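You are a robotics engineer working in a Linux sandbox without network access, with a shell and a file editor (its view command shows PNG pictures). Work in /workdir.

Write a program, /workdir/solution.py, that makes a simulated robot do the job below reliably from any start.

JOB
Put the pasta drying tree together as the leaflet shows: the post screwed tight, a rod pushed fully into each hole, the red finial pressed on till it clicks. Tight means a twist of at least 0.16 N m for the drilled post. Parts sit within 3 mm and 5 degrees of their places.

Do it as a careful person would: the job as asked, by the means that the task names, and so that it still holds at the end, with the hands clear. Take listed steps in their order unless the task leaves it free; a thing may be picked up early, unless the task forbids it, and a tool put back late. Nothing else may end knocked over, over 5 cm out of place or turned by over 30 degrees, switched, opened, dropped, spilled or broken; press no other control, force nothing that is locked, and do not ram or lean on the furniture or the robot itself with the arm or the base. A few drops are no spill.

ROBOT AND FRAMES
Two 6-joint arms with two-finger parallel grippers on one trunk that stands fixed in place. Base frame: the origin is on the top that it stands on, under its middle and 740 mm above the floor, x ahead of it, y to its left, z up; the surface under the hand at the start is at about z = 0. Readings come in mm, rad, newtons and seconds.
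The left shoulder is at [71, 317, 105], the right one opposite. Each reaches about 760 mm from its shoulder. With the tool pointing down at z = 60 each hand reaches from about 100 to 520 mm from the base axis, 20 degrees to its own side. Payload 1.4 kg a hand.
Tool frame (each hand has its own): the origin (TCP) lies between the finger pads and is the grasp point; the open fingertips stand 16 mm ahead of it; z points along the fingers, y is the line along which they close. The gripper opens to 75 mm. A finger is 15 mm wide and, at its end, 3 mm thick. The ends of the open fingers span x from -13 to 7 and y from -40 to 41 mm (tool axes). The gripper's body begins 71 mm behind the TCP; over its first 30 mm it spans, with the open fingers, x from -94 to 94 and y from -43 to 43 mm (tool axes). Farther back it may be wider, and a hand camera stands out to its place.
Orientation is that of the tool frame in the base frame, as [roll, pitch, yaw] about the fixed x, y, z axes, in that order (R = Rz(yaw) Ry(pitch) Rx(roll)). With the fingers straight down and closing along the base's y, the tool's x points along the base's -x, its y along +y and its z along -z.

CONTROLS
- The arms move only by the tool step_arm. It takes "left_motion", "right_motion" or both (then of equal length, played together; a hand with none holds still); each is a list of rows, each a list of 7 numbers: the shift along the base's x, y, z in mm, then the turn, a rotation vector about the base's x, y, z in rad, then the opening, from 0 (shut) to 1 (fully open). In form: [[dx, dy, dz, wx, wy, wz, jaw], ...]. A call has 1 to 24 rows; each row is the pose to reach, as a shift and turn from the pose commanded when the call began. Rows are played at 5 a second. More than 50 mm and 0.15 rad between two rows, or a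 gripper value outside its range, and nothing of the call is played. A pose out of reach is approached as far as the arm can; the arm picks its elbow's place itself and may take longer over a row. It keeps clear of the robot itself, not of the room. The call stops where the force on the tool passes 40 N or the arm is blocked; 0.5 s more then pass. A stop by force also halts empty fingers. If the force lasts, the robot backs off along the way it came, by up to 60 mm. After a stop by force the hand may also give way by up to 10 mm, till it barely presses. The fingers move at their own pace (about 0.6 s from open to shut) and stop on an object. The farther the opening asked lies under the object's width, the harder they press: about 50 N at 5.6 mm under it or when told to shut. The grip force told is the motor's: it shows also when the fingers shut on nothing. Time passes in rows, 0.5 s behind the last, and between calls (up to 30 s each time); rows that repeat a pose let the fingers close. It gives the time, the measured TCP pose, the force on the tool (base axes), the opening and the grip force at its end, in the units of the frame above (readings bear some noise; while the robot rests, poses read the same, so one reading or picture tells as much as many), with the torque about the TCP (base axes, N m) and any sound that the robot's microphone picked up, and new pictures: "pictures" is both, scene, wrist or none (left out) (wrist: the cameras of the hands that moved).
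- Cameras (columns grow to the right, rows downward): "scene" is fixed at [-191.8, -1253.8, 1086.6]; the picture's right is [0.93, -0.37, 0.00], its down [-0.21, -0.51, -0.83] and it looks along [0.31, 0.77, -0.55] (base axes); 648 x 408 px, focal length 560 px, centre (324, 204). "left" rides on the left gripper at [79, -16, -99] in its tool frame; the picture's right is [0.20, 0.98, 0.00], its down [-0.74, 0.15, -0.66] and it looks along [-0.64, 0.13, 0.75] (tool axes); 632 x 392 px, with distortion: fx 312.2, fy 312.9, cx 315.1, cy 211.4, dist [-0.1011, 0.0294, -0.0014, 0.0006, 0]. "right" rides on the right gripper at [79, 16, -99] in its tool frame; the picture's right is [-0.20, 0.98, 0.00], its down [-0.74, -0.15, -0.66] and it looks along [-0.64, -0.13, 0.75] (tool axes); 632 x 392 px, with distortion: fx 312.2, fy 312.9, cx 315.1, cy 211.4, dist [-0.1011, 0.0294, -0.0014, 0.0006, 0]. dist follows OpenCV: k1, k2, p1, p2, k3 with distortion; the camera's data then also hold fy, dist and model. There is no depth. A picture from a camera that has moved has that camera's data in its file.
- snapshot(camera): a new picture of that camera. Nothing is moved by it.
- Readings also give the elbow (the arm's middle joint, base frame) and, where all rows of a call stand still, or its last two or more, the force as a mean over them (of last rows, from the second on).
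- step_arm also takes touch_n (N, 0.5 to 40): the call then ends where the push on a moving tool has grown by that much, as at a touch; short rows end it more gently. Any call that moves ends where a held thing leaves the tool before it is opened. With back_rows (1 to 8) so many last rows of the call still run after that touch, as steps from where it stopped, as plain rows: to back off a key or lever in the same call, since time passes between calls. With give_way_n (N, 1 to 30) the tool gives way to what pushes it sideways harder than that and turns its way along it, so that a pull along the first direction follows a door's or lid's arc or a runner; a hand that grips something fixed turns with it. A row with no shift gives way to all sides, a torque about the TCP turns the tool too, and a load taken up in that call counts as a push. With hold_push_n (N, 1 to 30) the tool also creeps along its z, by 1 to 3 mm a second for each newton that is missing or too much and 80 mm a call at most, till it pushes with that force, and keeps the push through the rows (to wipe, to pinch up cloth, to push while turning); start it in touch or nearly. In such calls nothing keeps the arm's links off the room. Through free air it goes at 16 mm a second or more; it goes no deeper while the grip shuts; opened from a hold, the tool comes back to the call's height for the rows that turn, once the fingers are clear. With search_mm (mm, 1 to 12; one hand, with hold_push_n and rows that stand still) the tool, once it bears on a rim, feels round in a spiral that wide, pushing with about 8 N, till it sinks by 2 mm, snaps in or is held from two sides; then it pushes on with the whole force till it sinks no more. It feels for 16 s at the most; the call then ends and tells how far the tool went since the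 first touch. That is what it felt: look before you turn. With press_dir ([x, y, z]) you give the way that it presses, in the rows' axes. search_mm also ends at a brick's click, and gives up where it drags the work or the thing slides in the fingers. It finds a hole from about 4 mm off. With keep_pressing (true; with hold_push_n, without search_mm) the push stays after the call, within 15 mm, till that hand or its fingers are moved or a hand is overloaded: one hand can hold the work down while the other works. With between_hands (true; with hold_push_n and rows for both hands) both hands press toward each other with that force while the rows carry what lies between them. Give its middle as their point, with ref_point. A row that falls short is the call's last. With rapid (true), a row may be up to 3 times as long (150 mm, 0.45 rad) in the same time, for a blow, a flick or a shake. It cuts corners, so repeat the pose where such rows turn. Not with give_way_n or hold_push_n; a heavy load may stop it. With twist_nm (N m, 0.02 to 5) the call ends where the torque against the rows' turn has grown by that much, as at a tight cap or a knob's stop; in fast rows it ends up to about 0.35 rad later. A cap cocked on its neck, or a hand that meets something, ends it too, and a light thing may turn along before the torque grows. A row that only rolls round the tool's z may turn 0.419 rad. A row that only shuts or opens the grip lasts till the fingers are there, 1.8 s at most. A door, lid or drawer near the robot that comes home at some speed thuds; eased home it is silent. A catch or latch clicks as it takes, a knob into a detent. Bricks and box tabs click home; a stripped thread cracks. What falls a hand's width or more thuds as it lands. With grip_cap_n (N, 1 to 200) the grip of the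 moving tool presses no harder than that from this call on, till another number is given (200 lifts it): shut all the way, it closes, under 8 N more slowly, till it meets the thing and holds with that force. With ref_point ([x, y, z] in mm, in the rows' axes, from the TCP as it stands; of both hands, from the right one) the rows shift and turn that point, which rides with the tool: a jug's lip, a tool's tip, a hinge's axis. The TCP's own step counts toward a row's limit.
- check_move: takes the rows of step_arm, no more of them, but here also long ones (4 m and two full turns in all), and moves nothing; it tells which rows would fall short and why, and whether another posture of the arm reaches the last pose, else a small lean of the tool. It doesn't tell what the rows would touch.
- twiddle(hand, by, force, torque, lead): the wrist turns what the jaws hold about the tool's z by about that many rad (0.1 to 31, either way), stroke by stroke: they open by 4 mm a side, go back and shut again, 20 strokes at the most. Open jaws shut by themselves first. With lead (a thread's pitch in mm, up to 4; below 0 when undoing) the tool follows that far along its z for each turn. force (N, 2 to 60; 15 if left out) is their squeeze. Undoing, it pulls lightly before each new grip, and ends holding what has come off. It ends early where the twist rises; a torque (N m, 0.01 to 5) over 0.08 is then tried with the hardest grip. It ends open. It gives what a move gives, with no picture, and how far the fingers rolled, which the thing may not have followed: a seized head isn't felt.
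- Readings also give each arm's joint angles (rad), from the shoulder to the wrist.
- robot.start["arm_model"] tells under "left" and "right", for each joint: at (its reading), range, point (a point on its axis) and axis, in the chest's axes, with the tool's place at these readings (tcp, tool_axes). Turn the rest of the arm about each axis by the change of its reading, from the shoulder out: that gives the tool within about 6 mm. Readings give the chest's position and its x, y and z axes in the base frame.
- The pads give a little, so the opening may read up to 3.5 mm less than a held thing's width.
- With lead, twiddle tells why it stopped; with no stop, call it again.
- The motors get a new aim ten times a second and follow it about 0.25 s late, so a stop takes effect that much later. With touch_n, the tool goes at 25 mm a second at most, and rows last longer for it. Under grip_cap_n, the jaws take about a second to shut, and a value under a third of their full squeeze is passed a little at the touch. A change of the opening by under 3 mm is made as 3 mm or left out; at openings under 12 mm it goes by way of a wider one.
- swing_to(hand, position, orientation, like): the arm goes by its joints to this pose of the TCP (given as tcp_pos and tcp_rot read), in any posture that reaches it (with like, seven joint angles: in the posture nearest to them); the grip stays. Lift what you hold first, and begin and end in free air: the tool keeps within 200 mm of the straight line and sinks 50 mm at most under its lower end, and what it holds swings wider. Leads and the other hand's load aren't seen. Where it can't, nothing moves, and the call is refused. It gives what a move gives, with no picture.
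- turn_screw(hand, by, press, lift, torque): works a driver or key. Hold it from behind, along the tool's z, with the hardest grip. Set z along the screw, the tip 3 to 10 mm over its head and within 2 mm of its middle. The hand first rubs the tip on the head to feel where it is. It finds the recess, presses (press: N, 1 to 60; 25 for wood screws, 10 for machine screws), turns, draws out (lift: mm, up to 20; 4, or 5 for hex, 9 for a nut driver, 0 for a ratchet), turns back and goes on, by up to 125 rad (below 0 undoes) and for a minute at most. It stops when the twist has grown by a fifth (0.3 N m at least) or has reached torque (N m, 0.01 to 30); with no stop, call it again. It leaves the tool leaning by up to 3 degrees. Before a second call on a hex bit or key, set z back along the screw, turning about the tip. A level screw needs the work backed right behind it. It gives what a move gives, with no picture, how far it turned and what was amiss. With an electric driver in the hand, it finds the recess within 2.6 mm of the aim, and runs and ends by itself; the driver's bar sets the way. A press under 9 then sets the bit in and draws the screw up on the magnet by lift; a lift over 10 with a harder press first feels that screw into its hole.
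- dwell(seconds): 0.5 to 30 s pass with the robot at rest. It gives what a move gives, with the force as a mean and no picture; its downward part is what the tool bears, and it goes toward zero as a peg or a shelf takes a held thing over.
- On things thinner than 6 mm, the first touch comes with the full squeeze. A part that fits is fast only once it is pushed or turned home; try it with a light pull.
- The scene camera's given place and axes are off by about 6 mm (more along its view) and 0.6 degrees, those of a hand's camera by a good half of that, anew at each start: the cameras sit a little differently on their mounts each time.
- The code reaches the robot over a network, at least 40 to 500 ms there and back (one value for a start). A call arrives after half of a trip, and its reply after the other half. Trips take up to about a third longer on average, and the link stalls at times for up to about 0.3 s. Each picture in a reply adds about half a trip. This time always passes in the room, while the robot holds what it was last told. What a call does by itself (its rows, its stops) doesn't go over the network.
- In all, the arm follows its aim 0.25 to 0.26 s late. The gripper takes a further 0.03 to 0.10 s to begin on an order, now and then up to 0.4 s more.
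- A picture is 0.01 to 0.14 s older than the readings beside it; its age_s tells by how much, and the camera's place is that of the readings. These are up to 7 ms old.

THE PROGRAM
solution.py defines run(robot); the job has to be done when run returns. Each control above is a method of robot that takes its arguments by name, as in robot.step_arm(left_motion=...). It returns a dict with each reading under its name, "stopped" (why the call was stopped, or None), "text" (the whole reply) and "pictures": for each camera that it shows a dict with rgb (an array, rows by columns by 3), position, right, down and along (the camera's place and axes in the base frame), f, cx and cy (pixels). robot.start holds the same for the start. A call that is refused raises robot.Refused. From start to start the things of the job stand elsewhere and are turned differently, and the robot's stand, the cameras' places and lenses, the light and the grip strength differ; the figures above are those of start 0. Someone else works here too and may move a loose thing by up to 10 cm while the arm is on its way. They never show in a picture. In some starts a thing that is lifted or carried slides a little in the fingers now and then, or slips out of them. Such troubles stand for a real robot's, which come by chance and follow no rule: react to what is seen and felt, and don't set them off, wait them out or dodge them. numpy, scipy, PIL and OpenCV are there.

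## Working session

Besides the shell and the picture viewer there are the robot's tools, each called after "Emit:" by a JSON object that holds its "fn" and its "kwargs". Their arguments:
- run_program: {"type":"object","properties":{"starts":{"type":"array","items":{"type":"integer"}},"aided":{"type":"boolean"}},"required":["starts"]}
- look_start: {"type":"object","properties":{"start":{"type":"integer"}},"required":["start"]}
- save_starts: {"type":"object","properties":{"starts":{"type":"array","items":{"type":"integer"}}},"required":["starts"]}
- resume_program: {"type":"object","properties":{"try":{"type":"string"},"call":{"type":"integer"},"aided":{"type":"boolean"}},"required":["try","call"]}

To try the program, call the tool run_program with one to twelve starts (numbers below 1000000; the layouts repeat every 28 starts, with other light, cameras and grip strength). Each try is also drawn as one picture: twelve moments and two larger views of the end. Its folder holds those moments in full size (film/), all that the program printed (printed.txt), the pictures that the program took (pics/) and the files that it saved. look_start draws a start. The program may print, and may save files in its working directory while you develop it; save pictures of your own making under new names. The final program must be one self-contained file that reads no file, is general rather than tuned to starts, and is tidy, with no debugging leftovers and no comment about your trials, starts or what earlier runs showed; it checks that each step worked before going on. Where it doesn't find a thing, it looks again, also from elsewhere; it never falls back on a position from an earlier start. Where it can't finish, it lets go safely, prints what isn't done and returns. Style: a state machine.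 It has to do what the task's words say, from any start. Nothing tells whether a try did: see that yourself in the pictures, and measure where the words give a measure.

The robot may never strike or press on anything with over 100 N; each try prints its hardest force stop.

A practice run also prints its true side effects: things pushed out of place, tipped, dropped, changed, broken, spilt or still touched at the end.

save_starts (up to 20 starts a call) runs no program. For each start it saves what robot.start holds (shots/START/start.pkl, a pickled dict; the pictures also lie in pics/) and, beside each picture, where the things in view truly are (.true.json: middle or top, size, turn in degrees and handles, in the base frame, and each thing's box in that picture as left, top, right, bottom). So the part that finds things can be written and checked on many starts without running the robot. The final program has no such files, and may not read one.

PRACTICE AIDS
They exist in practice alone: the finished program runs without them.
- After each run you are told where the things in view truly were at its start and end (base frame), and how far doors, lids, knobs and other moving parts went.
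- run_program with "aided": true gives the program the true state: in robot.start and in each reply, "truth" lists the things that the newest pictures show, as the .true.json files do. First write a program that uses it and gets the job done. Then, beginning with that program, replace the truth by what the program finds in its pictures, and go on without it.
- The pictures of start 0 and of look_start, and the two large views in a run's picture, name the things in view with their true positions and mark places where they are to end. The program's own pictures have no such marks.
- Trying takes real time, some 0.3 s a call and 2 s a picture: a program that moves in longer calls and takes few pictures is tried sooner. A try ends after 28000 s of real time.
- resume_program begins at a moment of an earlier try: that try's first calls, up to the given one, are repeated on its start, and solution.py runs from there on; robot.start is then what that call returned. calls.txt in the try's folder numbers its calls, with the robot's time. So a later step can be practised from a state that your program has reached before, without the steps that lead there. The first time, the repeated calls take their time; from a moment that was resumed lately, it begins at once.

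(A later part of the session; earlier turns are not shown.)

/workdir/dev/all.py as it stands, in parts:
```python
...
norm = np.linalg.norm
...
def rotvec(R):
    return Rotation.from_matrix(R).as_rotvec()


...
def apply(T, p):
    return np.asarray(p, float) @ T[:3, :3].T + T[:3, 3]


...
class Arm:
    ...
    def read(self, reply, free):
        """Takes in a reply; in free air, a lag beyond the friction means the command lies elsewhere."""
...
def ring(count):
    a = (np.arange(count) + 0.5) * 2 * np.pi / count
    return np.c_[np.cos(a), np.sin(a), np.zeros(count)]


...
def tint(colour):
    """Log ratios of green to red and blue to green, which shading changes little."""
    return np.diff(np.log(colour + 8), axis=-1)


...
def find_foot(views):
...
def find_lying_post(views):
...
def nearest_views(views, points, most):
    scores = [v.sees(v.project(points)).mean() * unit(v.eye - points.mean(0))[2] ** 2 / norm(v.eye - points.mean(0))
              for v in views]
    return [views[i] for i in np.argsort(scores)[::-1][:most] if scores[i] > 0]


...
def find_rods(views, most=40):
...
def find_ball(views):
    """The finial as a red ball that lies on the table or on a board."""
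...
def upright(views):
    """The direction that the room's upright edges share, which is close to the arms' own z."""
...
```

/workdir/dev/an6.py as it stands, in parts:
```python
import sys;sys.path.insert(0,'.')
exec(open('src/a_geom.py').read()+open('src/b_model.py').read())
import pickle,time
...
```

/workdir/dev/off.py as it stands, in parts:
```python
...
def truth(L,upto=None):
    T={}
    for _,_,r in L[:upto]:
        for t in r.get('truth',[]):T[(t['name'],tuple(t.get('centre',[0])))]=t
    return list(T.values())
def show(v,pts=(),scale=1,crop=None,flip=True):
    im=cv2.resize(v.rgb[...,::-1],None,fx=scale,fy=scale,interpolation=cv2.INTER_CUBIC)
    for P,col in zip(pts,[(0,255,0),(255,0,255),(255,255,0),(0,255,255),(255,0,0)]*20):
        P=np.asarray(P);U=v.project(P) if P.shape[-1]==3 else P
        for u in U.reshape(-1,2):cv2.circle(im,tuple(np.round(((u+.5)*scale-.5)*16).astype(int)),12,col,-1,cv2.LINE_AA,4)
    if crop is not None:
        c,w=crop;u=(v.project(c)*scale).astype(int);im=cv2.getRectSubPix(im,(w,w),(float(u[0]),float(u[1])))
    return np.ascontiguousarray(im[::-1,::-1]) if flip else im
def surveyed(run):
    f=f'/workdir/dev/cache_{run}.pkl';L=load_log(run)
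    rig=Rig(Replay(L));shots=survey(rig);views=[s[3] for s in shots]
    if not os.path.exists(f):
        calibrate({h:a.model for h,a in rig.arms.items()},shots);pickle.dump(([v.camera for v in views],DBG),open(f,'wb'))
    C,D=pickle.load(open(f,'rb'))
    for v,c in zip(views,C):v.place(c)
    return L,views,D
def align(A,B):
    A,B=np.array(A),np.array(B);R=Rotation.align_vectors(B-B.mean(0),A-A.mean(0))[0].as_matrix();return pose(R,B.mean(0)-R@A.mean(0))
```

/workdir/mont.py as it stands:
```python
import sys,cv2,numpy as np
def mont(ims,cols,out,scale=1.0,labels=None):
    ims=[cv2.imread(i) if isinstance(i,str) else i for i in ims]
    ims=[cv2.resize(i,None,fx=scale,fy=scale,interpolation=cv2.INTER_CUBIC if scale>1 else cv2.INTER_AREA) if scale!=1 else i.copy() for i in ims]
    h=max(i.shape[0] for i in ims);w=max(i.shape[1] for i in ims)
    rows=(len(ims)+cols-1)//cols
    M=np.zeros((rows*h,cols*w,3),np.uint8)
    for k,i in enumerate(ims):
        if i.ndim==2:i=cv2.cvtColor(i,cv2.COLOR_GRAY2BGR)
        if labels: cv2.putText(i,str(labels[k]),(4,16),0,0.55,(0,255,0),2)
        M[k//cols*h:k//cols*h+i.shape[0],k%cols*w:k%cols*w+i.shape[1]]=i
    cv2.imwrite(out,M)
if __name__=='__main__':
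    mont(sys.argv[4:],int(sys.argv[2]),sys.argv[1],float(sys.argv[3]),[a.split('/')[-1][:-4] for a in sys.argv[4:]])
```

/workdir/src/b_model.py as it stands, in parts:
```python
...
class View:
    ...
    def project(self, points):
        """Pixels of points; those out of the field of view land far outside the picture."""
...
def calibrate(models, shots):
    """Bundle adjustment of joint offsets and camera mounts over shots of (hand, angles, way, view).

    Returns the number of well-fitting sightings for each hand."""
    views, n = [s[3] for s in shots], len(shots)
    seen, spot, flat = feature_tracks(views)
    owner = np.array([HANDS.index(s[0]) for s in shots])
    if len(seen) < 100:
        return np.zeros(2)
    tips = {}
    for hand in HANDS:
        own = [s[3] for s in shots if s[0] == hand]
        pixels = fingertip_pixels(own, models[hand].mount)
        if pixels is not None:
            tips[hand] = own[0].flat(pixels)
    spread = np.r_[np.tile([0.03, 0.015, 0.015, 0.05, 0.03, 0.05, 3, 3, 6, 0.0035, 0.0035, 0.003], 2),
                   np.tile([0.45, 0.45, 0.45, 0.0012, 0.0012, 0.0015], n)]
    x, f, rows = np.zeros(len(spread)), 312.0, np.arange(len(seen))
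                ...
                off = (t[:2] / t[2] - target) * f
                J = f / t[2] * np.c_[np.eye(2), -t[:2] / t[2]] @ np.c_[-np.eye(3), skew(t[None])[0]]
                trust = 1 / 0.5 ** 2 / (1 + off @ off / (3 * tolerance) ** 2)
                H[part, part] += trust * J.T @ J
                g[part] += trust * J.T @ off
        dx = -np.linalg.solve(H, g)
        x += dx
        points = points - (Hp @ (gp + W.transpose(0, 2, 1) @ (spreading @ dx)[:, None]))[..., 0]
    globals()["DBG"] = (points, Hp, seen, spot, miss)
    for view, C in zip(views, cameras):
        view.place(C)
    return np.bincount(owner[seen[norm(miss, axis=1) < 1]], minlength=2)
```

```bash
cd /workdir; cat src/e_vision.py; cat dev/off.py dev/rec.py dev/guard.py dev/t2.py
```

```text
# ----------------------------------------------------------------- the parts
# Each part has its own axes, with z along it. The origin is the middle of the foot's top face,
# the post's threaded end, the middle of a rod and the middle of the finial's ball.

FOOT_RADIUS, FOOT_HEIGHT, WASHER_RADIUS, STUD_LENGTH = 85.0, 24.0, 16.0, 16.0
POST_RADIUS, POST_LENGTH, PEG_LENGTH = 21.0, 275.0, 12.0
HOLES, HOLE_RADIUS, FIRST_HOLE, HOLE_RISE, HOLE_STEP, HOLE_TILT = 9, 7.0, 112.0, 18.0, 40 * DEG, 10 * DEG
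HOLE_DEPTH = 20.0
ROD_RADIUS, ROD_LENGTH = 6.0, 170.0
BALL_RADIUS = 18.0


def hole_mouth(k):
    return POST_RADIUS * level(k * HOLE_STEP) + EZ * (FIRST_HOLE + k * HOLE_RISE)


def hole_axis(k):
    return level(k * HOLE_STEP) * np.cos(HOLE_TILT) + EZ * np.sin(HOLE_TILT)


def seated_rod(k, proud=0.0):
    return pose(frame_along(hole_axis(k)), hole_mouth(k) + hole_axis(k) * (ROD_LENGTH / 2 - HOLE_DEPTH + proud))


def rod_ends(T):
    return apply(T, [-EZ * ROD_LENGTH / 2, EZ * ROD_LENGTH / 2])


# An outline is an array (n, 3, 3) of points, each with its tangent and its direction out of the material.

def ring(count):
    a = (np.arange(count) + 0.5) * 2 * np.pi / count
    return np.c_[np.cos(a), np.sin(a), np.zeros(count)]


def side_outline(eye, radius, z0, z1, count):
    swing = np.arccos(min(1.0, radius / max(norm(eye[:2]), 1e-6)))
    sides = [level(heading(eye) + s * swing) for s in (-1, 1)]
    return np.array([[radius * out + z * EZ, EZ, out] for out in sides for z in np.linspace(z0, z1, count)])


def rim_outline(eye, radius, z, up, count):
    out = ring(count)
    points = radius * out + z * EZ
    on_edge = (((eye - points) * out).sum(1) > 0) != ((eye[2] - z) * up > 0)
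    return np.stack([points, np.cross(EZ, out), out + up * EZ], 1)[on_edge]


def moved_outline(T, outline):
    return outline @ T[:3, :3].T + np.outer([1, 0, 0], T[:3, 3])


def rod_outline(eye):
    half = ROD_LENGTH / 2
    return np.vstack([side_outline(eye, ROD_RADIUS, 4 - half, half - 4, 28)] +
                     [rim_outline(eye, ROD_RADIUS - 0.6, s * (half - 0.3), s, 12) for s in (-1, 1)])


def foot_outline(eye):
    out = ring(32)
    washer = np.stack([WASHER_RADIUS * out, np.cross(EZ, out), -out], 1)[out @ unit(eye * [1, 1, 0]) > -0.9]
    rims = np.vstack([rim_outline(eye, FOOT_RADIUS - 4, 0, 1, 60), rim_outline(eye, FOOT_RADIUS, -4, 1, 60)])
    bevel_seen = ((eye - rims[:, 0]) * rims[:, 2]).sum(1) > 0
    return np.vstack([washer, rims[bevel_seen == (rims[:, 0, 2] < 0)]])


def hole_outline(eye, k):
    out = level(k * HOLE_STEP)
    across, circle = np.cross(EZ, out), ring(16)
    aside = HOLE_RADIUS * circle[:, :1]
    radial = np.sqrt(POST_RADIUS ** 2 - aside ** 2)
    rise = HOLE_RADIUS * circle[:, 1:2] / np.cos(HOLE_TILT) + (radial - POST_RADIUS) * np.tan(HOLE_TILT)
    points = radial * out + aside * across + (hole_mouth(k)[2] + rise) * EZ
    facing = (unit(eye - points) * points * [1, 1, 0]).sum(1) > 0.4 * POST_RADIUS
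    return np.stack([points, np.roll(points, 1, 0) - np.roll(points, -1, 0), hole_mouth(k) - points], 1)[facing]


def post_outline(eye):
    return np.vstack([side_outline(eye, POST_RADIUS, 5, POST_LENGTH - 5, 40), rim_outline(eye, POST_RADIUS - 0.4, 0.4, -1, 24),
                      rim_outline(eye, POST_RADIUS - 0.4, POST_LENGTH - 0.4, 1, 24)] +
                     [hole_outline(eye, k) for k in range(HOLES)])


# ---------------------------------------------------- fitting parts to edges

def tint(colour):
    """Log ratios of green to red and blue to green, which shading changes little."""
    return np.diff(np.log(colour + 8), axis=-1)


def edge_offsets(view, outline, reach, bright):
    """Looks across an outline for the true edge.

    Returns the points seen, their normals in the picture, the offsets in pixels and how distinct each edge is."""
    points = outline[:, 0]
    uv = view.project(points)
    normal = unit(view.project(points + 0.1 * unit(outline[:, 1])) - uv)[:, ::-1] * [1, -1]
    normal *= np.sign(((view.project(points + 0.1 * unit(outline[:, 2])) - uv) * normal).sum(1))[:, None]
    seen = view.sees(uv) & view.sees(uv + 3 * normal) & view.sees(uv - 3 * normal) & ~view.blocked(points)
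    points, uv, normal = points[seen], uv[seen], normal[seen]
    if len(points) < 6:
        return points[:0], normal[:0], np.zeros(0), np.zeros(0)
    scale = view.f[0] / np.maximum((points - view.eye) @ view.camera[:3, 2], 30)
    span = np.clip(reach * scale, 1.5, 30)[:, None]
    steps = np.arange(-np.ceil(span.max()) - 3, np.ceil(span.max()) + 3.1, 0.5)
    line = uv[:, None] + steps[:, None] * normal[:, None]
    profile = sum(view.sample(line + s * (normal[:, None, ::-1] * [1, -1])) for s in (-1, 0, 1)) / 3
    inside = np.median(tint(view.sample(uv - normal * np.maximum(2.5, 4 * scale)[:, None])), 0)
    alike = np.exp(-((tint(profile) - inside) ** 2).sum(-1) / (2 * (0.1 + 0.2 * abs(inside[0])) ** 2))
    light = np.log(profile[..., :2].sum(-1) + 30)
    inner, outer = slice(0, -10), slice(10, None)
    jump = norm(profile[:, 3:-7] - profile[:, 7:-3], axis=-1) / np.sqrt(profile[:, :].mean((1, 2))[:, None] + 20) / 10
    fitting = 0.1 * alike[:, inner] + np.maximum(alike[:, inner] - alike[:, outer], 0) + 0.02
    fitting += bright * alike[:, inner] * np.clip(light[:, inner] - light[:, outer], 0, 0.5)
    steps, row = steps[5:-5], np.arange(len(points))
    score = np.sqrt(jump) * fitting * np.exp(-0.5 * (steps / span) ** 2) * (abs(steps) <= span) * view.sees(line[:, outer])
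    best = score.argmax(1)
    distinct = np.clip(score[row, best] / 0.15, 0, 1)
    near = np.clip(best[:, None] + np.arange(-2, 3), 1, len(steps) - 2)
    best = near[row, jump[row[:, None], near].argmax(1)]
    a, b, c = (jump[row, best + i] for i in (-1, 0, 1))
    return points, normal, steps[best] + 0.5 * np.clip((c - a) / np.maximum(2 * (2 * b - a - c), 1e-6), -1, 1), distinct


class Fit:
    """A part's pose with its covariance in the part's axes, and the share and count of edge points that agree."""

    def __init__(self, T, cov, share, count):
        self.T, self.cov, self.share, self.count = T, cov, share, count


def fit(views, outline, T0, spread, reaches=(6, 4, 2, 1.5), bright=0.0, about=(0, 0, 0)):
    """Moves a part until its outline lies on the edges in the views.

    spread is how far it may be from T0: shifts and turns about a point, in the part's axes."""
    x, about, prior = np.zeros(6), np.asarray(about, float), np.diag(np.asarray(spread, float) ** -2)
    T = T0
    for reach in reaches:
        rows, offsets, weights, noises = [], [], [], []
        for view in views:
            points, normal, offset, distinct = edge_offsets(
                view, moved_outline(T, outline(apply(inv(T), view.eye))), reach, bright)
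            if not len(points):
                continue
            slope = ((view.project(points[:, None] + 0.05 * T[:3, :3].T) - view.project(points)[:, None]) *
                     normal[:, None]).sum(-1) / 0.05
            rows.append(np.c_[slope, np.cross(apply(inv(T), points) - about, slope)])
            offsets.append(offset)
            weights.append(distinct)
            noises.append(np.hypot(0.6, view.doubt * norm(slope, axis=1)))
        if not rows:
            return Fit(T, np.linalg.inv(prior), 0.0, 0)
        J, offset, weight, noise = (np.concatenate(a) for a in (rows, offsets, weights, noises))
        dx = np.zeros(6)
        for wide in (reach, reach / 2, reach / 4, reach / 8, 0, 0):
            miss = (offset - J @ dx) / np.hypot(noise, wide * norm(J[:, :3], axis=1))
            w = weight / noise ** 2 / (1 + (miss / 1.5) ** 2) ** 2 / 4
            H = J.T @ (w[:, None] * J) + prior
            dx = np.linalg.solve(H, J.T @ (w * offset) - prior @ x)
        x += dx
        T = T @ shifted(turned(np.eye(4), rot(dx[3:]), about), dx[:3])
    agree = (abs(miss) < 2) & (weight > 0.3)
    return Fit(T, np.linalg.inv(H), float(agree.mean()), int(agree.sum()))


# ------------------------------------------------- finding parts on the table

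def ramp(x, a, b):
    return np.clip((x - a) / (b - a), 0, 1)


def stained(colour):
    """How much a colour looks like the orange wood of the foot and the post."""
    t = tint(colour)
    return ramp(t[..., 0], -0.33, -0.45) * ramp(t[..., 1] - 0.15 * t[..., 0], 0.0, -0.08)


def red(colour):
    t = tint(colour)
    return ramp(t[..., 0], -0.45, -0.7) * ramp(t[..., 1] - 0.3 * t[..., 0], -0.05, 0.05)


def vote(views, points, measure, least=1.0):
    """The mean of a measure of colour over the views that see each point."""
    total, count = np.zeros(points.shape[:-1]), np.zeros(points.shape[:-1])
    for view in views:
        uv = view.project(points)
        seen = view.sees(uv)
        total += seen * measure(view.sample(uv))
        count += seen
    return total / np.maximum(count, least)


def table_grid(step, z, middle=(420, 0), half=(400, 860)):
    x, y = np.meshgrid(*(m + np.arange(-h, h + 0.1, step) for m, h in zip(middle, half)), indexing="ij")
    return np.stack([x, y, np.full(x.shape, float(z))], -1)


def disc(radius):
    a = np.arange(-int(radius), int(radius) + 1)
    mask = (np.hypot(a, a[:, None]) <= radius).astype(float)
    return mask / mask.sum()


def peaks(score, size, floor, most):
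    found = np.argwhere((score == ndimage.maximum_filter(score, size)) & (score > floor))
    return [tuple(i) for i in sorted(found, key=lambda i: -score[tuple(i)])[:most]]


def find_foot(views):
    grid = table_grid(5, FOOT_HEIGHT)
    wood = vote(views, grid, stained, min(2, len(views)))
    score = 2 * cv2.filter2D(wood, -1, disc(17)) - 1.3 * cv2.filter2D(wood, -1, disc(24))
    fits = [fit(views, foot_outline, pose(p=grid[i]), [20, 20, 6, 0.015, 0.015, 1e-4], (16, 10, 5, 3, 2))
            for i in peaks(score, 21, 0.25, 4)]
    return max((f for f in fits if f.share > 0.45 and f.count > 25), key=lambda f: f.count * f.share, default=None)


def hole_contrast(views, T, turns, holes=range(HOLES)):
    """For each turn of the post about its axis, how well dark spots lie where its holes would be."""
    around = np.add.outer(turns, np.array(holes) * HOLE_STEP)[..., None] + np.array([0, 0.15, -0.15, 0, 0, 0, 0])
    z = (FIRST_HOLE + np.array(holes) * HOLE_RISE)[:, None] + np.array([0, 0, 0, 3, -3, 12, -12])
    out = np.stack([np.cos(around), np.sin(around), 0 * around], -1)
    points = apply(T, POST_RADIUS * out + z[..., None] * EZ)
    total = np.zeros(len(turns))
    for view in views:
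        uv = view.project(points)
        light = np.log(view.sample(uv)[..., 0] + 8)
        facing = ramp((unit(view.eye - points[:, :, 0]) * (out[:, :, 0] @ T[:3, :3].T)).sum(-1), 0.3, 0.6)
        dark = np.clip(light[..., 5:].min(-1) - light[..., :5].mean(-1), 0, 0.8) - 0.15
        total += (dark * facing * view.sees(uv).all(-1) * ~view.blocked(points[:, :, 0])).sum(1)
    return total


def with_holes(views, T, holes=range(HOLES)):
    turns = np.arange(0, 360, 3) * DEG
    contrast = hole_contrast(views, T, turns, holes)
    return contrast.max(), T @ pose(rot(EZ * turns[contrast.argmax()]))


def bar(length, width, a):
    r = np.arange(-int(length / 2 + width), int(length / 2 + width) + 1)
    along, across = r[:, None] * np.cos(a) + r * np.sin(a), r * np.cos(a) - r[:, None] * np.sin(a)
    mask = ramp(abs(along), length / 2 + 0.5, length / 2 - 0.5) * ramp(abs(across), width / 2 + 0.5, width / 2 - 0.5)
    return mask / mask.sum()


def find_lying_post(views):
    grid, turns = table_grid(5, 30), np.arange(0, 180, 4) * DEG
    wood = vote(views, grid, stained, min(2, len(views)))
    score = np.array([cv2.filter2D(wood, -1, 1.6 * (bar(55, 8, a) - bar(61, 20, a))) for a in turns])
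    middle, fits = EZ * POST_LENGTH / 2, []
    for i in peaks(score.max(0), 21, 0.2, 4):
        T = pose(frame_along(level(turns[score[(slice(None), *i)].argmax()])), grid[i]) @ pose(p=-middle)
        spread = [15, 15, 20, 0.08, 0.08, 0.2]
        rough = fit(views, lambda eye: side_outline(eye, POST_RADIUS, 25, POST_LENGTH - 25, 30), T, spread, (14, 8, 4), about=middle)
        if rough.share > 0.3:
            ways = [rough.T @ turned(pose(p=EZ * slide), rot(EX * flip), middle)
                    for flip in (0, np.pi) for slide in range(-24, 25, 4)]
            contrast, T = max((with_holes(views, way) for way in ways), key=lambda found: found[0])
            if contrast > 0.6:
                fits.append(fit(views, post_outline, T, spread, (4, 3, 2), about=middle))
    return max((f for f in fits if f.share > 0.4 and f.count > 30), key=lambda f: f.count * f.share, default=None)


def paleness(colour):
    light = np.log(colour + 15)
    return light[..., 1] + 0.3 * (light[..., 0] - light[..., 2])


def rod_streaks(view):
    """Pale streaks of a rod's size in one view, as pairs of ends at a middling height."""
    step, height = 2.5, 18.0
    reach = min(400.0, 2.2 * (view.eye[2] - height))
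    grid = table_grid(step, height, view.eye[:2], (reach, reach))
    uv = view.project(grid)
    seen = view.sees(uv) & (norm(grid[..., :2] - view.eye[:2], axis=-1) < reach)
    flat = np.dstack([cv2.GaussianBlur(paleness(view.sample(uv)), (0, 0), 0.7), seen]).astype(np.float32)
    size, turns, scores = flat.shape[0], np.arange(0, 180, 4), []
    for a in turns:
        M = cv2.getRotationMatrix2D(((size - 1) / 2, (size - 1) / 2), float(-a), 1)
        pale, known = cv2.split(cv2.warpAffine(flat, M, (size, size)))
        flanks = [np.minimum(np.roll(pale, 4 * s, 1), np.roll(pale, 6 * s, 1)) for s in (-1, 1)]
        ridge = np.clip(pale - np.maximum(*flanks), -0.1, 0.3) * known * np.roll(known, 6, 1) * np.roll(known, -6, 1)
        scores.append(cv2.warpAffine(cv2.blur(ridge, (3, 56)), M, (size, size), flags=cv2.WARP_INVERSE_MAP | cv2.INTER_LINEAR))
    scores = np.array(scores)
    best = scores.max(0)
    return [(best[i], grid[i] + np.outer([-60, 60], level(turns[scores[(slice(None), *i)].argmax()] * DEG)))
            for i in peaks(best, 11, 0.07, 14)]


def rod_contrast(views, points, way):
    """How much paler than both its flanks a rod through these points would be, and the views that tell."""
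    total, count = np.zeros(points.shape[:-1]), np.zeros(points.shape[:-1])
    for view in views:
        aside = unit(np.cross(way, view.eye - points))
        uv = view.project(points + np.multiply.outer([-9.5, -2.5, 2.5, 9.5], aside))
        pale, seen = paleness(view.sample(uv)), view.sees(uv).all(0)
        total += seen * np.clip(pale[1:3].mean(0) - np.maximum(pale[0], pale[3]), -0.1, 0.3)
        count += seen
    return total, count


def nearest_views(views, points, most):
    scores = [v.sees(v.project(points)).mean() * unit(v.eye - points.mean(0))[2] ** 2 / norm(v.eye - points.mean(0))
              for v in views]
    return [views[i] for i in np.argsort(scores)[::-1][:most] if scores[i] > 0]


def rod_from_streak(view, ends, views):
    views = nearest_views(views, np.linspace(*ends, 7), 8)
    heights = np.array([(a, b) for a in range(2, 45, 3) for b in range(2, 45, 3) if abs(a - b) < 28], float)
    options = view.eye + (ends - view.eye) * ((heights - view.eye[2]) / (ends[:, 2] - view.eye[2]))[..., None]
    ways = unit(options[:, 1] - options[:, 0])
    total, _ = rod_contrast(views, np.linspace(options[:, 0], options[:, 1], 14), ways)
    best = (total.sum(0) - 0.002 * (abs(heights - 18).sum(1) + abs(heights[:, 0] - heights[:, 1]))).argmax()
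    T = pose(frame_along(ways[best]), options[best].mean(0))
    spread = [8, 8, 15, 0.1, 0.1, 1e-4]
    rough = fit(views, lambda eye: side_outline(eye, ROD_RADIUS, -60, 60, 16), T, spread, (5, 3), 1.0)
    if rough.share < 0.3:
        return None
    slides = np.arange(-200, 201, 2.5)
    total, count = rod_contrast(views, apply(rough.T, np.outer(slides, EZ)), rough.T[:3, 2])
    gain = ndimage.uniform_filter1d((total - 0.07 * count) / np.maximum(count, 1), 68, mode="constant")
    found = fit(views, rod_outline, rough.T @ pose(p=EZ * slides[gain.argmax()]), spread, (5, 3, 2), 1.0)
    axis = np.linspace(*rod_ends(found.T), 20)
    green, blue = (np.median(vote(views, axis, lambda c, i=i: tint(c)[..., i])) for i in (0, 1))
    beech = -0.42 < green < 0.05 and -0.65 < blue < -0.06
    return found if beech and gain.max() > 0.02 and found.share > 0.5 and found.count > 25 and -6 < axis[:, 2].min() < 45 else None


def same_rod(A, B):
    return np.median(norm(apply(inv(A), np.linspace(*rod_ends(B), 9))[:, :2], axis=1)) < 9 and abs(apply(inv(A), B[:3, 3])[2]) < 150


def find_rods(views, most=40):
    streaks = sorted(((score, i, ends) for i, v in enumerate(views) for score, ends in rod_streaks(v)), key=lambda s: -s[0])
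    found = []
    for _, i, ends in streaks:
        line = np.linspace(ends.mean(0), ends.mean(0) + unit(views[i].eye - ends.mean(0)) * 90, 30) - \
            unit(views[i].eye - ends.mean(0)) * 35
        if found and capsule_gaps(line, [capsule(*rod_ends(f.T), 0) for f in found]).min() < 9:
            continue
        rod = rod_from_streak(views[i], ends, views)
        if rod is not None:
            twins = [f for f in found if same_rod(f.T, rod.T)]
            found = [f for f in found if f not in twins] + [max(twins + [rod], key=lambda f: f.count * f.share)]
        most -= 1
        if not most:
            break
    return found


def ball_outline(eye):
    distance = max(norm(eye), BALL_RADIUS + 1)
    out = ring(36) @ frame_along(eye).T
    points = BALL_RADIUS * (out * np.sqrt(1 - (BALL_RADIUS / distance) ** 2) + unit(eye) * BALL_RADIUS / distance)
    return np.stack([points, np.cross(eye, out), out], 1)


def find_ball(views):
    """The finial as a red ball that lies on the table or on a board."""
    guesses = []
    for view in views:
        mask = cv2.morphologyEx((red(cv2.blur(view.colour, (3, 3))) > 0.5).astype(np.uint8), cv2.MORPH_OPEN, np.ones((3, 3)))
        for blob in cv2.findContours(mask, cv2.RETR_EXTERNAL, cv2.CHAIN_APPROX_NONE)[0]:
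            if len(blob) > 20:
                middle = view.on_plane(np.array(cv2.minEnclosingCircle(blob)[0]), 22)
                size = norm(np.cross(view.rays(blob[:, 0]), middle - view.eye), axis=1)
                if 13 < size.max() < 28 and norm(middle[:2]) < 1100:
                    guesses.append((size.std() + norm(middle - view.eye) / 100, middle))
    fits, tried = [], []
    for _, middle in sorted(guesses, key=lambda g: g[0]):
        if len(tried) < 12 and all(norm(middle - other) > 10 for other in tried):
            tried.append(middle)
            near = nearest_views(views, middle + 18 * ring(6), 8)
            ball = fit(near, ball_outline, pose(p=middle), [20, 20, 8, 1e-4, 1e-4, 1e-4], (10, 6, 3, 2))
            centre = ball.T[:3, 3]
            rings = [(v, centre + np.multiply.outer([10, 27], ring(16) @ frame_along(v.eye - centre).T)) for v in near]
            counts = sum(v.sees(v.project(p)).sum(1) for v, p in rings) + np.full(2, 1e-6)
            within, beyond = sum(vote([v], p, red).sum(1) for v, p in rings) / counts
            if within - beyond > 0.55 and ball.share > 0.45 and ball.count > 14 and 5 < centre[2] < 60:
                fits.append(ball)
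    return max(fits, key=lambda f: f.count * f.share, default=None)


def upright(views):
    """The direction that the room's upright edges share, which is close to the arms' own z."""
    planes, lengths = [], []
    for view in views:
        lines = cv2.createLineSegmentDetector().detect(cv2.cvtColor(view.rgb, cv2.COLOR_RGB2GRAY))[0]
        lines = np.zeros((0, 2, 2)) if lines is None else lines.reshape(-1, 2, 2).astype(float)
        lines = lines[(norm(lines[:, 0] - lines[:, 1], axis=1) > 30) & view.sees(lines).all(1)]
        if len(lines):
            rays = view.rays(lines)
            planes.append(unit(np.cross(rays[:, 0], rays[:, 1])))
            lengths.append(norm(lines[:, 0] - lines[:, 1], axis=1))
    lean = np.zeros(2)
    if planes:
        planes, lengths = np.vstack(planes), np.concatenate(lengths)
        for tolerance in (0.02, 0.012, 0.008, 0.005, 0.004, 0.004):
            w = np.minimum(lengths / 80, 1) ** 2 / (1 + (planes @ np.r_[lean, 1] / tolerance) ** 2) ** 2
            lean = -np.linalg.solve(planes[:, :2].T @ (w[:, None] * planes[:, :2]) + 0.3 * np.eye(2),
                                    planes[:, :2].T @ (w * planes[:, 2]))
    return unit(np.r_[lean, 1])
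import sys,glob,pickle,time,os
sys.path.insert(0,'/workdir')
exec(compile(''.join(open(f).read() for f in sorted(glob.glob('/workdir/src/[a-z]_*.py'))),'/workdir/dev/all.py','exec'))
open('/workdir/dev/all.py','w').write(''.join(open(f).read() for f in sorted(glob.glob('/workdir/src/[a-z]_*.py'))))
from mont import mont
np.set_printoptions(precision=1,suppress=True,linewidth=170)
def load_log(run,rgb=True):
    L=pickle.load(open(f'/workdir/runs/{run}/log.pkl','rb'))
    for c in('left','right','scene') if rgb else ():
        P=[r['pictures'][c] for _,_,r in L if c in r['pictures']];F=sorted(glob.glob(f'/workdir/runs/{run}/pics/*_{c}.png'),key=lambda f:int(os.path.basename(f).split('_')[0]))
        if len(P)!=len(F):print('pics mismatch',c,len(P),len(F))
        for p,f in zip(P[::-1],F[::-1]):p['rgb']=cv2.imread(f)[...,::-1]
    return L
class Replay:
    Refused=RuntimeError
    def __init__(s,L):s.L=L;s.i=0;s.start=L[0][2]
    def __getattr__(s,k):
        def f(**a):
            s.i+=1;assert s.L[s.i][0]==k,(s.i,k,s.L[s.i][0]);return s.L[s.i][2]
        return f
def truth(L,upto=None):
    T={}
    for _,_,r in L[:upto]:
        for t in r.get('truth',[]):T[(t['name'],tuple(t.get('centre',[0])))]=t
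    return list(T.values())
def show(v,pts=(),scale=1,crop=None,flip=True):
    im=cv2.resize(v.rgb[...,::-1],None,fx=scale,fy=scale,interpolation=cv2.INTER_CUBIC)
    for P,col in zip(pts,[(0,255,0),(255,0,255),(255,255,0),(0,255,255),(255,0,0)]*20):
        P=np.asarray(P);U=v.project(P) if P.shape[-1]==3 else P
        for u in U.reshape(-1,2):cv2.circle(im,tuple(np.round(((u+.5)*scale-.5)*16).astype(int)),12,col,-1,cv2.LINE_AA,4)
    if crop is not None:
        c,w=crop;u=(v.project(c)*scale).astype(int);im=cv2.getRectSubPix(im,(w,w),(float(u[0]),float(u[1])))
    return np.ascontiguousarray(im[::-1,::-1]) if flip else im
def surveyed(run):
    f=f'/workdir/dev/cache_{run}.pkl';L=load_log(run)
    rig=Rig(Replay(L));shots=survey(rig);views=[s[3] for s in shots]
    if not os.path.exists(f):
        calibrate({h:a.model for h,a in rig.arms.items()},shots);pickle.dump(([v.camera for v in views],DBG),open(f,'wb'))
    C,D=pickle.load(open(f,'rb'))
    for v,c in zip(views,C):v.place(c)
    return L,views,D
def align(A,B):
    A,B=np.array(A),np.array(B);R=Rotation.align_vectors(B-B.mean(0),A-A.mean(0))[0].as_matrix();return pose(R,B.mean(0)-R@A.mean(0))

import pickle, time, traceback
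class Rec:
    def __init__(s, robot):
        s._r = robot; s.Refused = robot.Refused; s.start = robot.start; s.log = []; s.note('start', {}, robot.start); s.t0 = time.time()
    def note(s, name, a, r):
        r = dict(r); r['pictures'] = {c: {k: v for k, v in p.items() if k != 'rgb'} for c, p in r.get('pictures', {}).items()}
        s.log.append((name, a, r))
    def __getattr__(s, name):
        def f(**a):
            if len(s.log) > 5000: raise KeyboardInterrupt('too many calls')
            r = getattr(s._r, name)(**a); s.note(name, a, r); return r
        return f
    def save(s): pickle.dump(s.log, open('log.pkl', 'wb'))
def extra(r): return [l for l in r['text'].split('\n') if not l.startswith(('left_', 'right_', 'chest', 'time')) and 'allow a turn' not in l]
np.set_printoptions(precision=1, suppress=True, linewidth=170)

def _guard(seconds):
    import os, signal, sys, threading, traceback
    def late(*a):
        raise KeyboardInterrupt('watchdog')
    try:
        signal.signal(signal.SIGALRM, late); signal.alarm(int(seconds))
    except Exception as e:
        print('no alarm', e)
    def kill():
        print('WATCHDOG kill')
        for f in sys._current_frames().values(): print(''.join(traceback.format_stack(f)))
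        sys.stdout.flush(); os._exit(1)
    t = threading.Timer(seconds + 60, kill); t.daemon = True; t.start()
exec(open('dev/off.py').read())
for run in sys.argv[1:]:
    L,views,D=surveyed(run);tr=truth(L,56);ts=[time.time()]
    up=upright(views);ts.append(time.time());foot=find_foot(views);ts.append(time.time());post=find_lying_post(views);ts.append(time.time());rods=find_rods(views);ts.append(time.time());ball=find_ball(views);ts.append(time.time())
    items=[('pasta tree foot',foot,[0,0,-4]),('drilled post',post,[0,0,143.5]),('red finial',ball,[0,0,0])]+[('beech rod',r,[0,0,0]) for r in rods]
    A=[apply(f.T,o) for _,f,o in items];B=[min((np.array(t['centre']) for t in tr if t['name']==n),key=lambda c:norm(c-a)) for (n,_,_),a in zip(items,A)]
    ok=norm(np.array(A)-B,axis=1)<30;G=align(np.array(A)[ok],np.array(B)[ok])
    print(run,np.diff(ts),'up',up*1000,'true up',G[2,:3]*1000,'G',G[:3,3],rotvec(G[:3,:3])*1000)
    for (n,f,o),a,b in zip(items,A,B):print('  ',n[-6:],b,apply(G,a)-b,round(f.share,2),f.count,G[:3,:3]@f.T[:3,2]*100)
    pickle.dump((foot.T,post.T,ball.T,[r.T for r in rods]),open(f'dev/found_{run}.pkl','wb'))
```

```bash
cd /workdir; sed -i 's/    r = np.arange(-int(length \/ 2 + width), int(length \/ 2 + width) + 1)/    r = np.arange(-34, 35)/' src/e_vision.py; time OMP_NUM_THREADS=1 timeout 500 python3 dev/t2.py 007_start3 007_start8 007_start17
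```

```text
Traceback (most recent call last):
  File "/workdir/dev/t2.py", line 6, in <module>
    A=[apply(f.T,o) for _,f,o in items];B=[min((np.array(t['centre']) for t in tr if t['name']==n),key=lambda c:norm(c-a)) for (n,_,_),a in zip(items,A)]
             ^^^
AttributeError: 'NoneType' object has no attribute 'T'

real	0m12.488s
user	0m11.097s
sys	0m1.442s
```

View /workdir/start0/pics/000_scene.png

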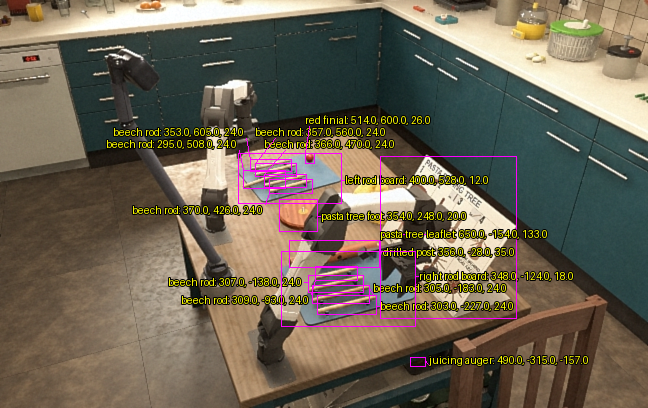

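```bash
cd /workdir; cat > dev/t2.py <<'EOF'
exec(open('dev/off.py').read())
for run in sys.argv[1:]:
    L,views,D=surveyed(run);tr=truth(L,56);ts=[time.time()]
    up=upright(views);ts.append(time.time());foot=find_foot(views);ts.append(time.time());post=find_lying_post(views);ts.append(time.time());rods=find_rods(views);ts.append(time.time());ball=find_ball(views);ts.append(time.time())
    items=[('pasta tree foot',foot,[0,0,-4]),('drilled post',post,[0,0,143.5]),('red finial',ball,[0,0,0])]+[('beech rod',r,[0,0,0]) for r in rods]
    print('missing',[n for n,f,_ in items if f is None]);items=[i for i in items if i[1] is not None]
    A=[apply(f.T,o) for _,f,o in items];B=[min((np.array(t['centre']) for t in tr if t['name']==n),key=lambda c:norm(c-a)) for (n,_,_),a in zip(items,A)]
    ok=norm(np.array(A)-B,axis=1)<30;G=align(np.array(A)[ok],np.array(B)[ok])
    print(run,np.diff(ts),'up',up*1000,'true up',G[2,:3]*1000,'G',G[:3,3],rotvec(G[:3,:3])*1000)
    for (n,f,o),a,b in zip(items,A,B):print('  ',n[-6:],b,apply(G,a)-b,round(f.share,2),f.count,G[:3,:3]@f.T[:3,2]*100)
    pickle.dump([(n,f.T) for n,f,_ in items],open(f'dev/found_{run}.pkl','wb'))
EOF
time OMP_NUM_THREADS=1 timeout 500 python3 dev/t2.py 007_start3 007_start8 007_start17
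```

```text
missing ['red finial']
007_start3 [0.9 0.8 1.7 7.8 0.5] up [   8.8   -3.4 1000. ] true up [ 25.3  -3.8 999.7] G [13.9 -0.8 -9.9] [ -3.5 -25.3  20.1]
   e foot [363. 230.  20.] [-0.9 -0.2 -1.1] 0.89 699 [ -2.5   0.2 100. ]
   d post [364. -25.  35.] [-0.7 -0.4  0.1] 0.92 1446 [99.9  3.6  1.4]
   ch rod [311. 549.  24.] [-0.2 -0.1 -0.6] 0.89 412 [100.    0.2   1.3]
   ch rod [311. 504.  24.] [ 0.1 -0.1 -1.1] 0.89 346 [100.    0.    1.8]
   ch rod [ 324. -138.   24.] [ 0.4  0.2 -0. ] 0.95 420 [99.9  3.7  1.1]
   ch rod [323. -93.  24.] [-0.4  0.2 -0.2] 0.94 435 [99.9  3.8  1.4]
   ch rod [ 326. -183.   24.] [-0.   0.5  0.8] 0.92 341 [99.9  3.5 -0.1]
   ch rod [ 327. -228.   24.] [0.7 0.5 0.2] 0.92 354 [99.9  3.6  0.5]
   ch rod [311. 594.  24.] [-0.1 -0.3  2.7] 0.79 309 [100.    0.2   0.3]
   ch rod [311. 414.  24.] [-0.  -0.2 -0.9] 1.0 277 [100.    0.1   1.7]
   ch rod [451. 445.  14.] [ 1.1 -0.1  0.2] 0.9 465 [ -1.7 100.   -1.7]
missing ['red finial']
007_start8 [0.8 0.9 2.8 8.9 0.5] up [ 20.9   0.4 999.8] true up [   6.2   -4.3 1000. ] G [6.9 1.1 2.4] [-4.3 -6.2  9.3]
   e foot [ 263. -108.   20.] [-0.7  1.2  1.2] 0.87 535 [  0.7   0.2 100. ]
   d post [ 343. -279.   35.] [0.4 1.  1.8] 0.93 1406 [100.   -0.1  -2. ]
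   ch rod [ 300. -481.   24.] [-0.2  1.8  4. ] 0.95 309 [100.    0.   -2.3]
   ch rod [ 300. -436.   24.] [-0.4  1.8  3.8] 0.95 320 [100.   -0.   -2.2]
   ch rod [ 300. -346.   24.] [-0.2  1.7  3.2] 0.91 382 [100.   -0.1  -1.9]
   ch rod [300. 201.  24.] [ 0.2  1.3 -0.2] 0.92 430 [100.    0.   -1.7]
   ch rod [300. 156.  24.] [0.1 1.3 0.2] 0.9 455 [100.   -0.   -1.6]
   ch rod [239. 267.  14.] [-0.4  1.8  0.5] 0.84 354 [93.6 35.3 -1.7]
   ch rod [263. 356.  14.] [-0.1  1.7 -0.5] 0.82 325 [-94.7  32.1   1.4]
   ch rod [408. 215.  14.] [ 0.6  0.5 -2.2] 0.89 304 [ 4.4 99.9  2. ]
   ch rod [ 392. -387.   21.] [150.6 102.5 -14.4] 0.71 365 [  0.7 100.   -0.8]
   ch rod [ 300. -481.   24.] [  1.  -15.2 -14.1] 0.71 225 [99.9  0.7 -5.3]
   ch rod [ 392. -387.   21.] [-0.2  1.1  2.5] 0.94 400 [ 99.    9.2 -11.1]
missing []
007_start17 [0.7 0.7 1.6 6.8 0.7] up [ 11.7   2.3 999.9] true up [ 11.5   3.2 999.9] G [-6.4  2.1 -1.5] [  3.1 -11.5 -19.1]
   e foot [317. 214.  20.] [-0.7  0.  -1.6] 0.84 594 [ -0.7   0.2 100. ]
   d post [367. -31.  35.] [ 0.1 -0.9 -1.1] 0.94 1453 [100.    1.6  -0.2]
   finial [693. 400.  18.] [ 1.   0.1 -0.3] 0.94 270 [ -1.2  -0.3 100. ]
   ch rod [414. 541.  24.] [0.  1.3 0.4] 0.96 401 [-99.5   9.8   1.3]
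   ch rod [405. 452.  24.] [-0.4  0.5  0.3] 0.97 451 [-99.5   9.9   1. ]
   ch rod [409. 496.  24.] [0.2 1.4 0.3] 0.97 401 [-99.5   9.9   1.2]
   ch rod [325. -98.  24.] [-0.3 -1.  -0.3] 0.9 451 [100.    1.7  -0.6]
   ch rod [ 326. -143.   24.] [-0.5 -1.2 -0. ] 0.95 432 [100.    2.   -1.6]
   ch rod [400. 407.  24.] [-0.1  0.6  0.1] 0.99 422 [-99.5   9.9   0.7]
   ch rod [ 326. -188.   24.] [ 0.4 -1.3  0.3] 0.86 319 [100.    1.7  -2.3]
   ch rod [418. 586.  24.] [0.4 1.2 0.3] 0.9 320 [-99.5   9.8   1.6]
   ch rod [ 327. -233.   24.] [-0.1 -0.8  1.4] 0.86 327 [99.9  0.8 -3.7]
real	0m56.850s
user	0m50.236s
sys	0m4.247s
```

```bash
cd /workdir; cat > dev/t3.py <<'EOF'
exec(open('dev/off.py').read())
ims=[]
for run in sys.argv[1:]:
    L,views,(points,Hp,seen,spot,miss)=surveyed(run);tr=truth(L,56)
    good=np.bincount(spot,norm(miss,axis=1)<1);bad=np.bincount(spot,norm(miss,axis=1)>=1)
    sd=np.sqrt(np.trace(Hp,axis1=1,axis2=2))
    ok=(good>=2)&(bad<good/2)&(sd<8)&(points[:,2]>-20)&(norm(points[:,:2],axis=1)<1100)
    im=np.zeros((500,900,3),np.uint8)
    for p,g in zip(points[ok],good[ok]):
        c=(90,90,90) if p[2]<55 else (0,255,0) if p[2]<120 else (0,200,255) if p[2]<200 else (0,0,255)
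        cv2.circle(im,(int(450-p[1]/2),int(480-p[0]/2)),2 if g>2 else 1,c,-1)
    for t in tr:
        if 'rod' not in t['name']:print(t['name'],t.get('centre'),t.get('size'))
    ims.append(im)
cv2.imwrite('v/a.png',np.vstack(ims))
EOF
OMP_NUM_THREADS=1 timeout 500 python3 dev/t3.py 007_start3 007_start8 007_start17; cat mont.py; cat solution.py | tail -40
```

```text
pasta tree foot [363.0, 230.0, 20.0] [170.0, 170.0, 40.0]
drilled post [364.0, -25.0, 35.0] [42.0, 42.0, 287.0]
red finial [578.0, 444.0, 18.0] [36.0, 36.0, 35.0]
yellow t-shirt [598.0, 199.0, 32.0] None
pasta tree leaflet [665.0, -150.0, 133.0] [420.0, 193.0, 265.0]
pasta tree foot [263.0, -108.0, 20.0] [170.0, 170.0, 40.0]
drilled post [343.0, -279.0, 35.0] [42.0, 42.0, 287.0]
pasta tree leaflet [633.0, -411.0, 133.0] [420.0, 193.0, 265.0]
yellow t-shirt [548.0, -51.0, 32.0] None
t-shirt leaflet [229.0, -445.0, -123.0] [340.0, 198.0, 144.0]
red finial [570.0, 189.0, 18.0] [36.0, 36.0, 35.0]
pasta tree foot [317.0, 214.0, 20.0] [170.0, 170.0, 40.0]
drilled post [367.0, -31.0, 35.0] [42.0, 42.0, 287.0]
red finial [693.0, 400.0, 18.0] [36.0, 36.0, 35.0]
pasta tree leaflet [681.0, -146.0, 133.0] [420.0, 193.0, 265.0]
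yellow t-shirt [598.0, 199.0, 32.0] None
import sys,cv2,numpy as np
def mont(ims,cols,out,scale=1.0,labels=None):
    ims=[cv2.imread(i) if isinstance(i,str) else i for i in ims]
    ims=[cv2.resize(i,None,fx=scale,fy=scale,interpolation=cv2.INTER_CUBIC if scale>1 else cv2.INTER_AREA) if scale!=1 else i.copy() for i in ims]
    h=max(i.shape[0] for i in ims);w=max(i.shape[1] for i in ims)
    rows=(len(ims)+cols-1)//cols
    M=np.zeros((rows*h,cols*w,3),np.uint8)
    for k,i in enumerate(ims):
        if i.ndim==2:i=cv2.cvtColor(i,cv2.COLOR_GRAY2BGR)
        if labels: cv2.putText(i,str(labels[k]),(4,16),0,0.55,(0,255,0),2)
        M[k//cols*h:k//cols*h+i.shape[0],k%cols*w:k%cols*w+i.shape[1]]=i
    cv2.imwrite(out,M)
if __name__=='__main__':
    mont(sys.argv[4:],int(sys.argv[2]),sys.argv[1],float(sys.argv[3]),[a.split('/')[-1][:-4] for a in sys.argv[4:]])
        print('WATCHDOG kill')
        for f in sys._current_frames().values(): print(''.join(traceback.format_stack(f)))
        sys.stdout.flush(); os._exit(1)
    t = threading.Timer(seconds + 60, kill); t.daemon = True; t.start()

import pickle, time, traceback
class Rec:
    def __init__(s, robot):
        s._r = robot; s.Refused = robot.Refused; s.start = robot.start; s.log = []; s.note('start', {}, robot.start); s.t0 = time.time()
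    def note(s, name, a, r):
        r = dict(r); r['pictures'] = {c: {k: v for k, v in p.items() if k != 'rgb'} for c, p in r.get('pictures', {}).items()}
        s.log.append((name, a, r))
    def __getattr__(s, name):
        def f(**a):
            if len(s.log) > 5000: raise KeyboardInterrupt('too many calls')
            r = getattr(s._r, name)(**a); s.note(name, a, r); return r
        return f
    def save(s): pickle.dump(s.log, open('log.pkl', 'wb'))
def extra(r): return [l for l in r['text'].split('\n') if not l.startswith(('left_', 'right_', 'chest', 'time')) and 'allow a turn' not in l]
np.set_printoptions(precision=1, suppress=True, linewidth=170)
def run(robot):
    _guard(500);robot=Rec(robot);out=open('out.txt','w')
    try:
        rig=Rig(robot);shots=survey(rig);t=time.time()
        n=calibrate({h:a.model for h,a in rig.arms.items()},shots);print(n,t-robot.t0,time.time()-t)
        rig.take(rig.reply)
        print(robot.check_move(left_motion=[[10,0,0,0,0,0,1]])['text'],robot.check_move(left_motion=[[900,0,0,0,0,0,1]])['text'],robot.log[-3][2],file=out)
        rng=np.random.default_rng(0);a=rig.arms['left']
        T0=pose(tool_axes(-.7,1.3,0),[380,150,270])
        for k in range(4):
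            T=shifted(T0,rng.normal(0,20,3));rig.follow('left',np.linspace(a.q,ik('left',T),6)[1:]);e=[(a.pose-T)[:3,3]];eq=[a.q-ik('left',T)]
            for i in range(3):
                rig.follow('left',[ik('left',T)],rest=0);e.append((a.pose-T)[:3,3]);eq.append(a.q-ik('left',T))
            print('settle',norm(e,axis=1),eq[0]*1000,eq[1]*1000,eq[3]*1000,file=out)
        rig.follow('right',np.linspace(rig.arms['right'].q,ik('right',pose(tool_axes(.35,1.3,0),[470,-130,250])),6)[1:])
        rig.follow('left',np.linspace(a.q,ik('left',pose(tool_axes(-1.2,1.9,0),[450,20,370])),6)[1:]);v=rig.look('left')
        pickle.dump((v.camera,rig.arms['right'].q),open('side.pkl','wb'))
        robot.snapshot(camera='scene')
    finally:
        robot.save();out.close()
```

View /workdir/v/a.png

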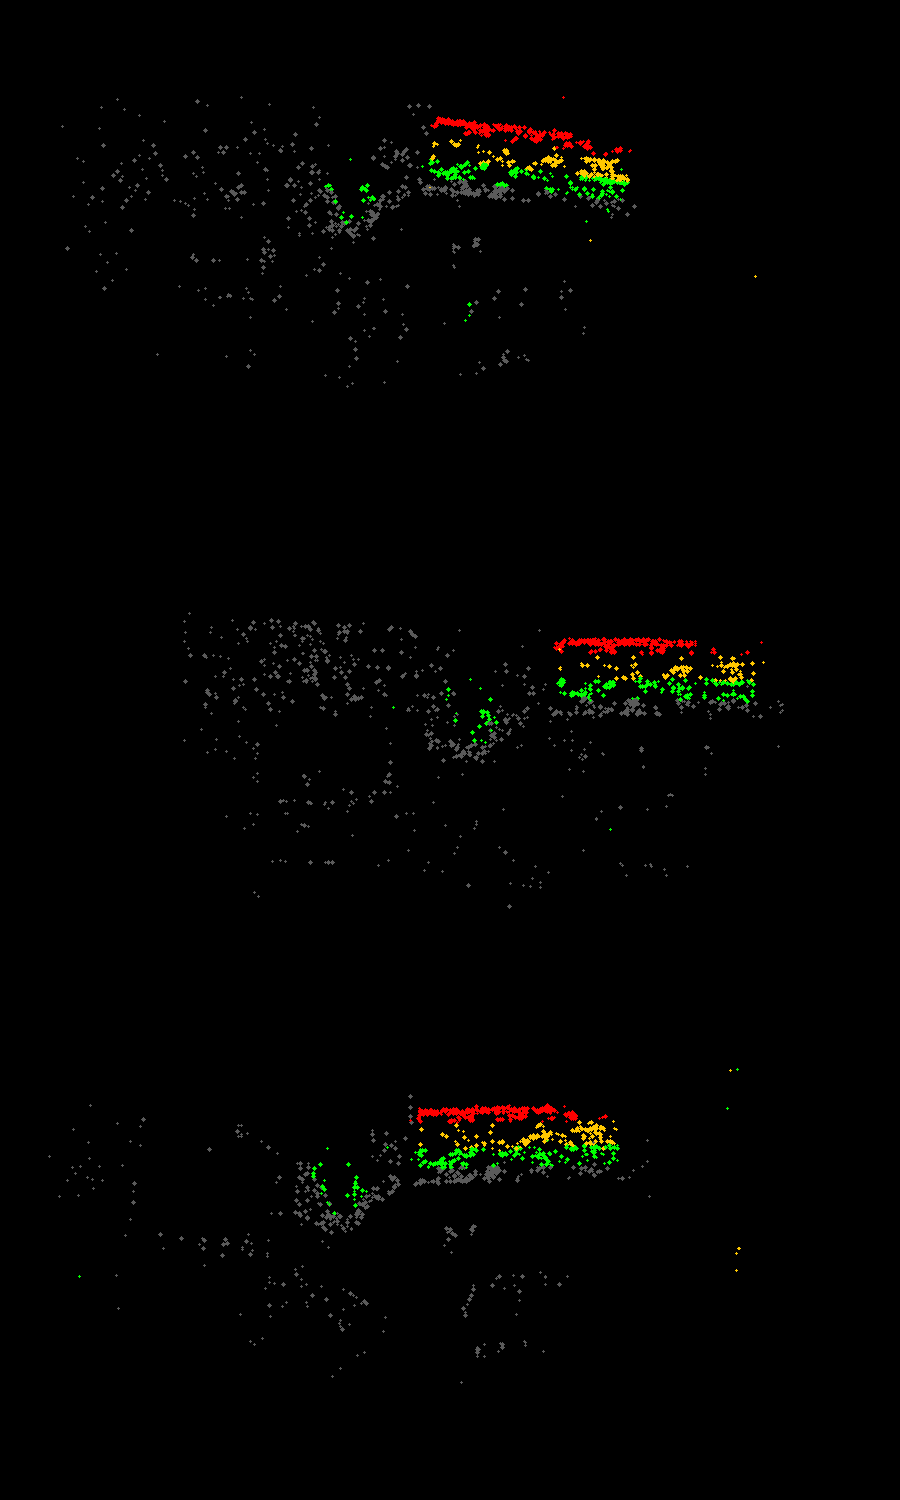

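```bash
cd /workdir; python3 - <<'EOF'
import re
s=open('src/b_model.py').read()
s=s.replace('''    globals()["DBG"] = (points, Hp, seen, spot, miss)
''','')
s=s.replace('''    return np.bincount(owner[seen[norm(miss, axis=1) < 1]], minlength=2)''','''    good = norm(miss, axis=1) < 1
    sure = (np.bincount(spot, good) > 2 * np.bincount(spot, ~good)) & (np.trace(Hp, axis1=1, axis2=2) < 8 ** 2)
    return np.bincount(owner[seen[good]], minlength=2), points[sure]''')
s=s.replace('''        return np.zeros(2)
''','''        return np.zeros(2), np.zeros((0, 3))
''')
s=s.replace('Returns the number of well-fitting sightings for each hand."""','Returns the number of well-fitting sightings for each hand, and the spots whose place is sure."""')
open('src/b_model.py','w').write(s)
s=open('dev/off.py').read()
s=s.replace("calibrate({h:a.model for h,a in rig.arms.items()},shots);pickle.dump(([v.camera for v in views],DBG),open(f,'wb'))","D=calibrate({h:a.model for h,a in rig.arms.items()},shots)[1];pickle.dump(([v.camera for v in views],D),open(f,'wb'))")
open('dev/off.py','w').write(s)
EOF
rm dev/cache_*.pkl
cat > dev/t4.py <<'EOF'
exec(open('dev/off.py').read())
ims=[]
for run,c in (('007_start3',[578,444,18]),('007_start8',[570,189,18]),('007_start17',[693,400,18])):
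    L,views,D=surveyed(run);c=np.array(c,float)
    near=nearest_views(views,c+18*ring(6),6)
    for v in near: ims.append(show(v,scale=3,crop=(c,200)))
    v=near[0];u=v.project(c).astype(int);P=v.colour[u[1]-20:u[1]+20,u[0]-20:u[0]+20].reshape(-1,3);t=tint(P);i=np.argsort(t[:,0]);print(P[i[[10,100,200,300,500]]],t[i[[10,100,200,300,500]]]*10)
mont(ims,6,'v/a.png')
EOF
OMP_NUM_THREADS=1 timeout 500 python3 dev/t4.py
```

```text
[[ 51.   0.   0.]
 [ 52.   4.   1.]
 [ 27.   1.   0.]
 [157.  41.  25.]
 [151.  41.  29.]] [[-20.    0. ]
 [-16.1  -2.9]
 [-13.6  -1.2]
 [-12.1  -4. ]
 [-11.8  -2.8]]
[[175.  47.  26.]
 [148.  45.  24.]
 [225.  88.  71.]
 [227. 105.  89.]
 [231. 124. 107.]] [[-12.   -4.8]
 [-10.8  -5. ]
 [ -8.9  -1.9]
 [ -7.3  -1.5]
 [ -5.9  -1.4]]
[[210.  54.  34.]
 [173.  46.  30.]
 [247.  73.  53.]
 [250.  82.  63.]
 [203.  78.  53.]] [[-12.6  -3.9]
 [-12.1  -3.5]
 [-11.5  -2.8]
 [-10.5  -2.4]
 [ -9.   -3.4]]
```

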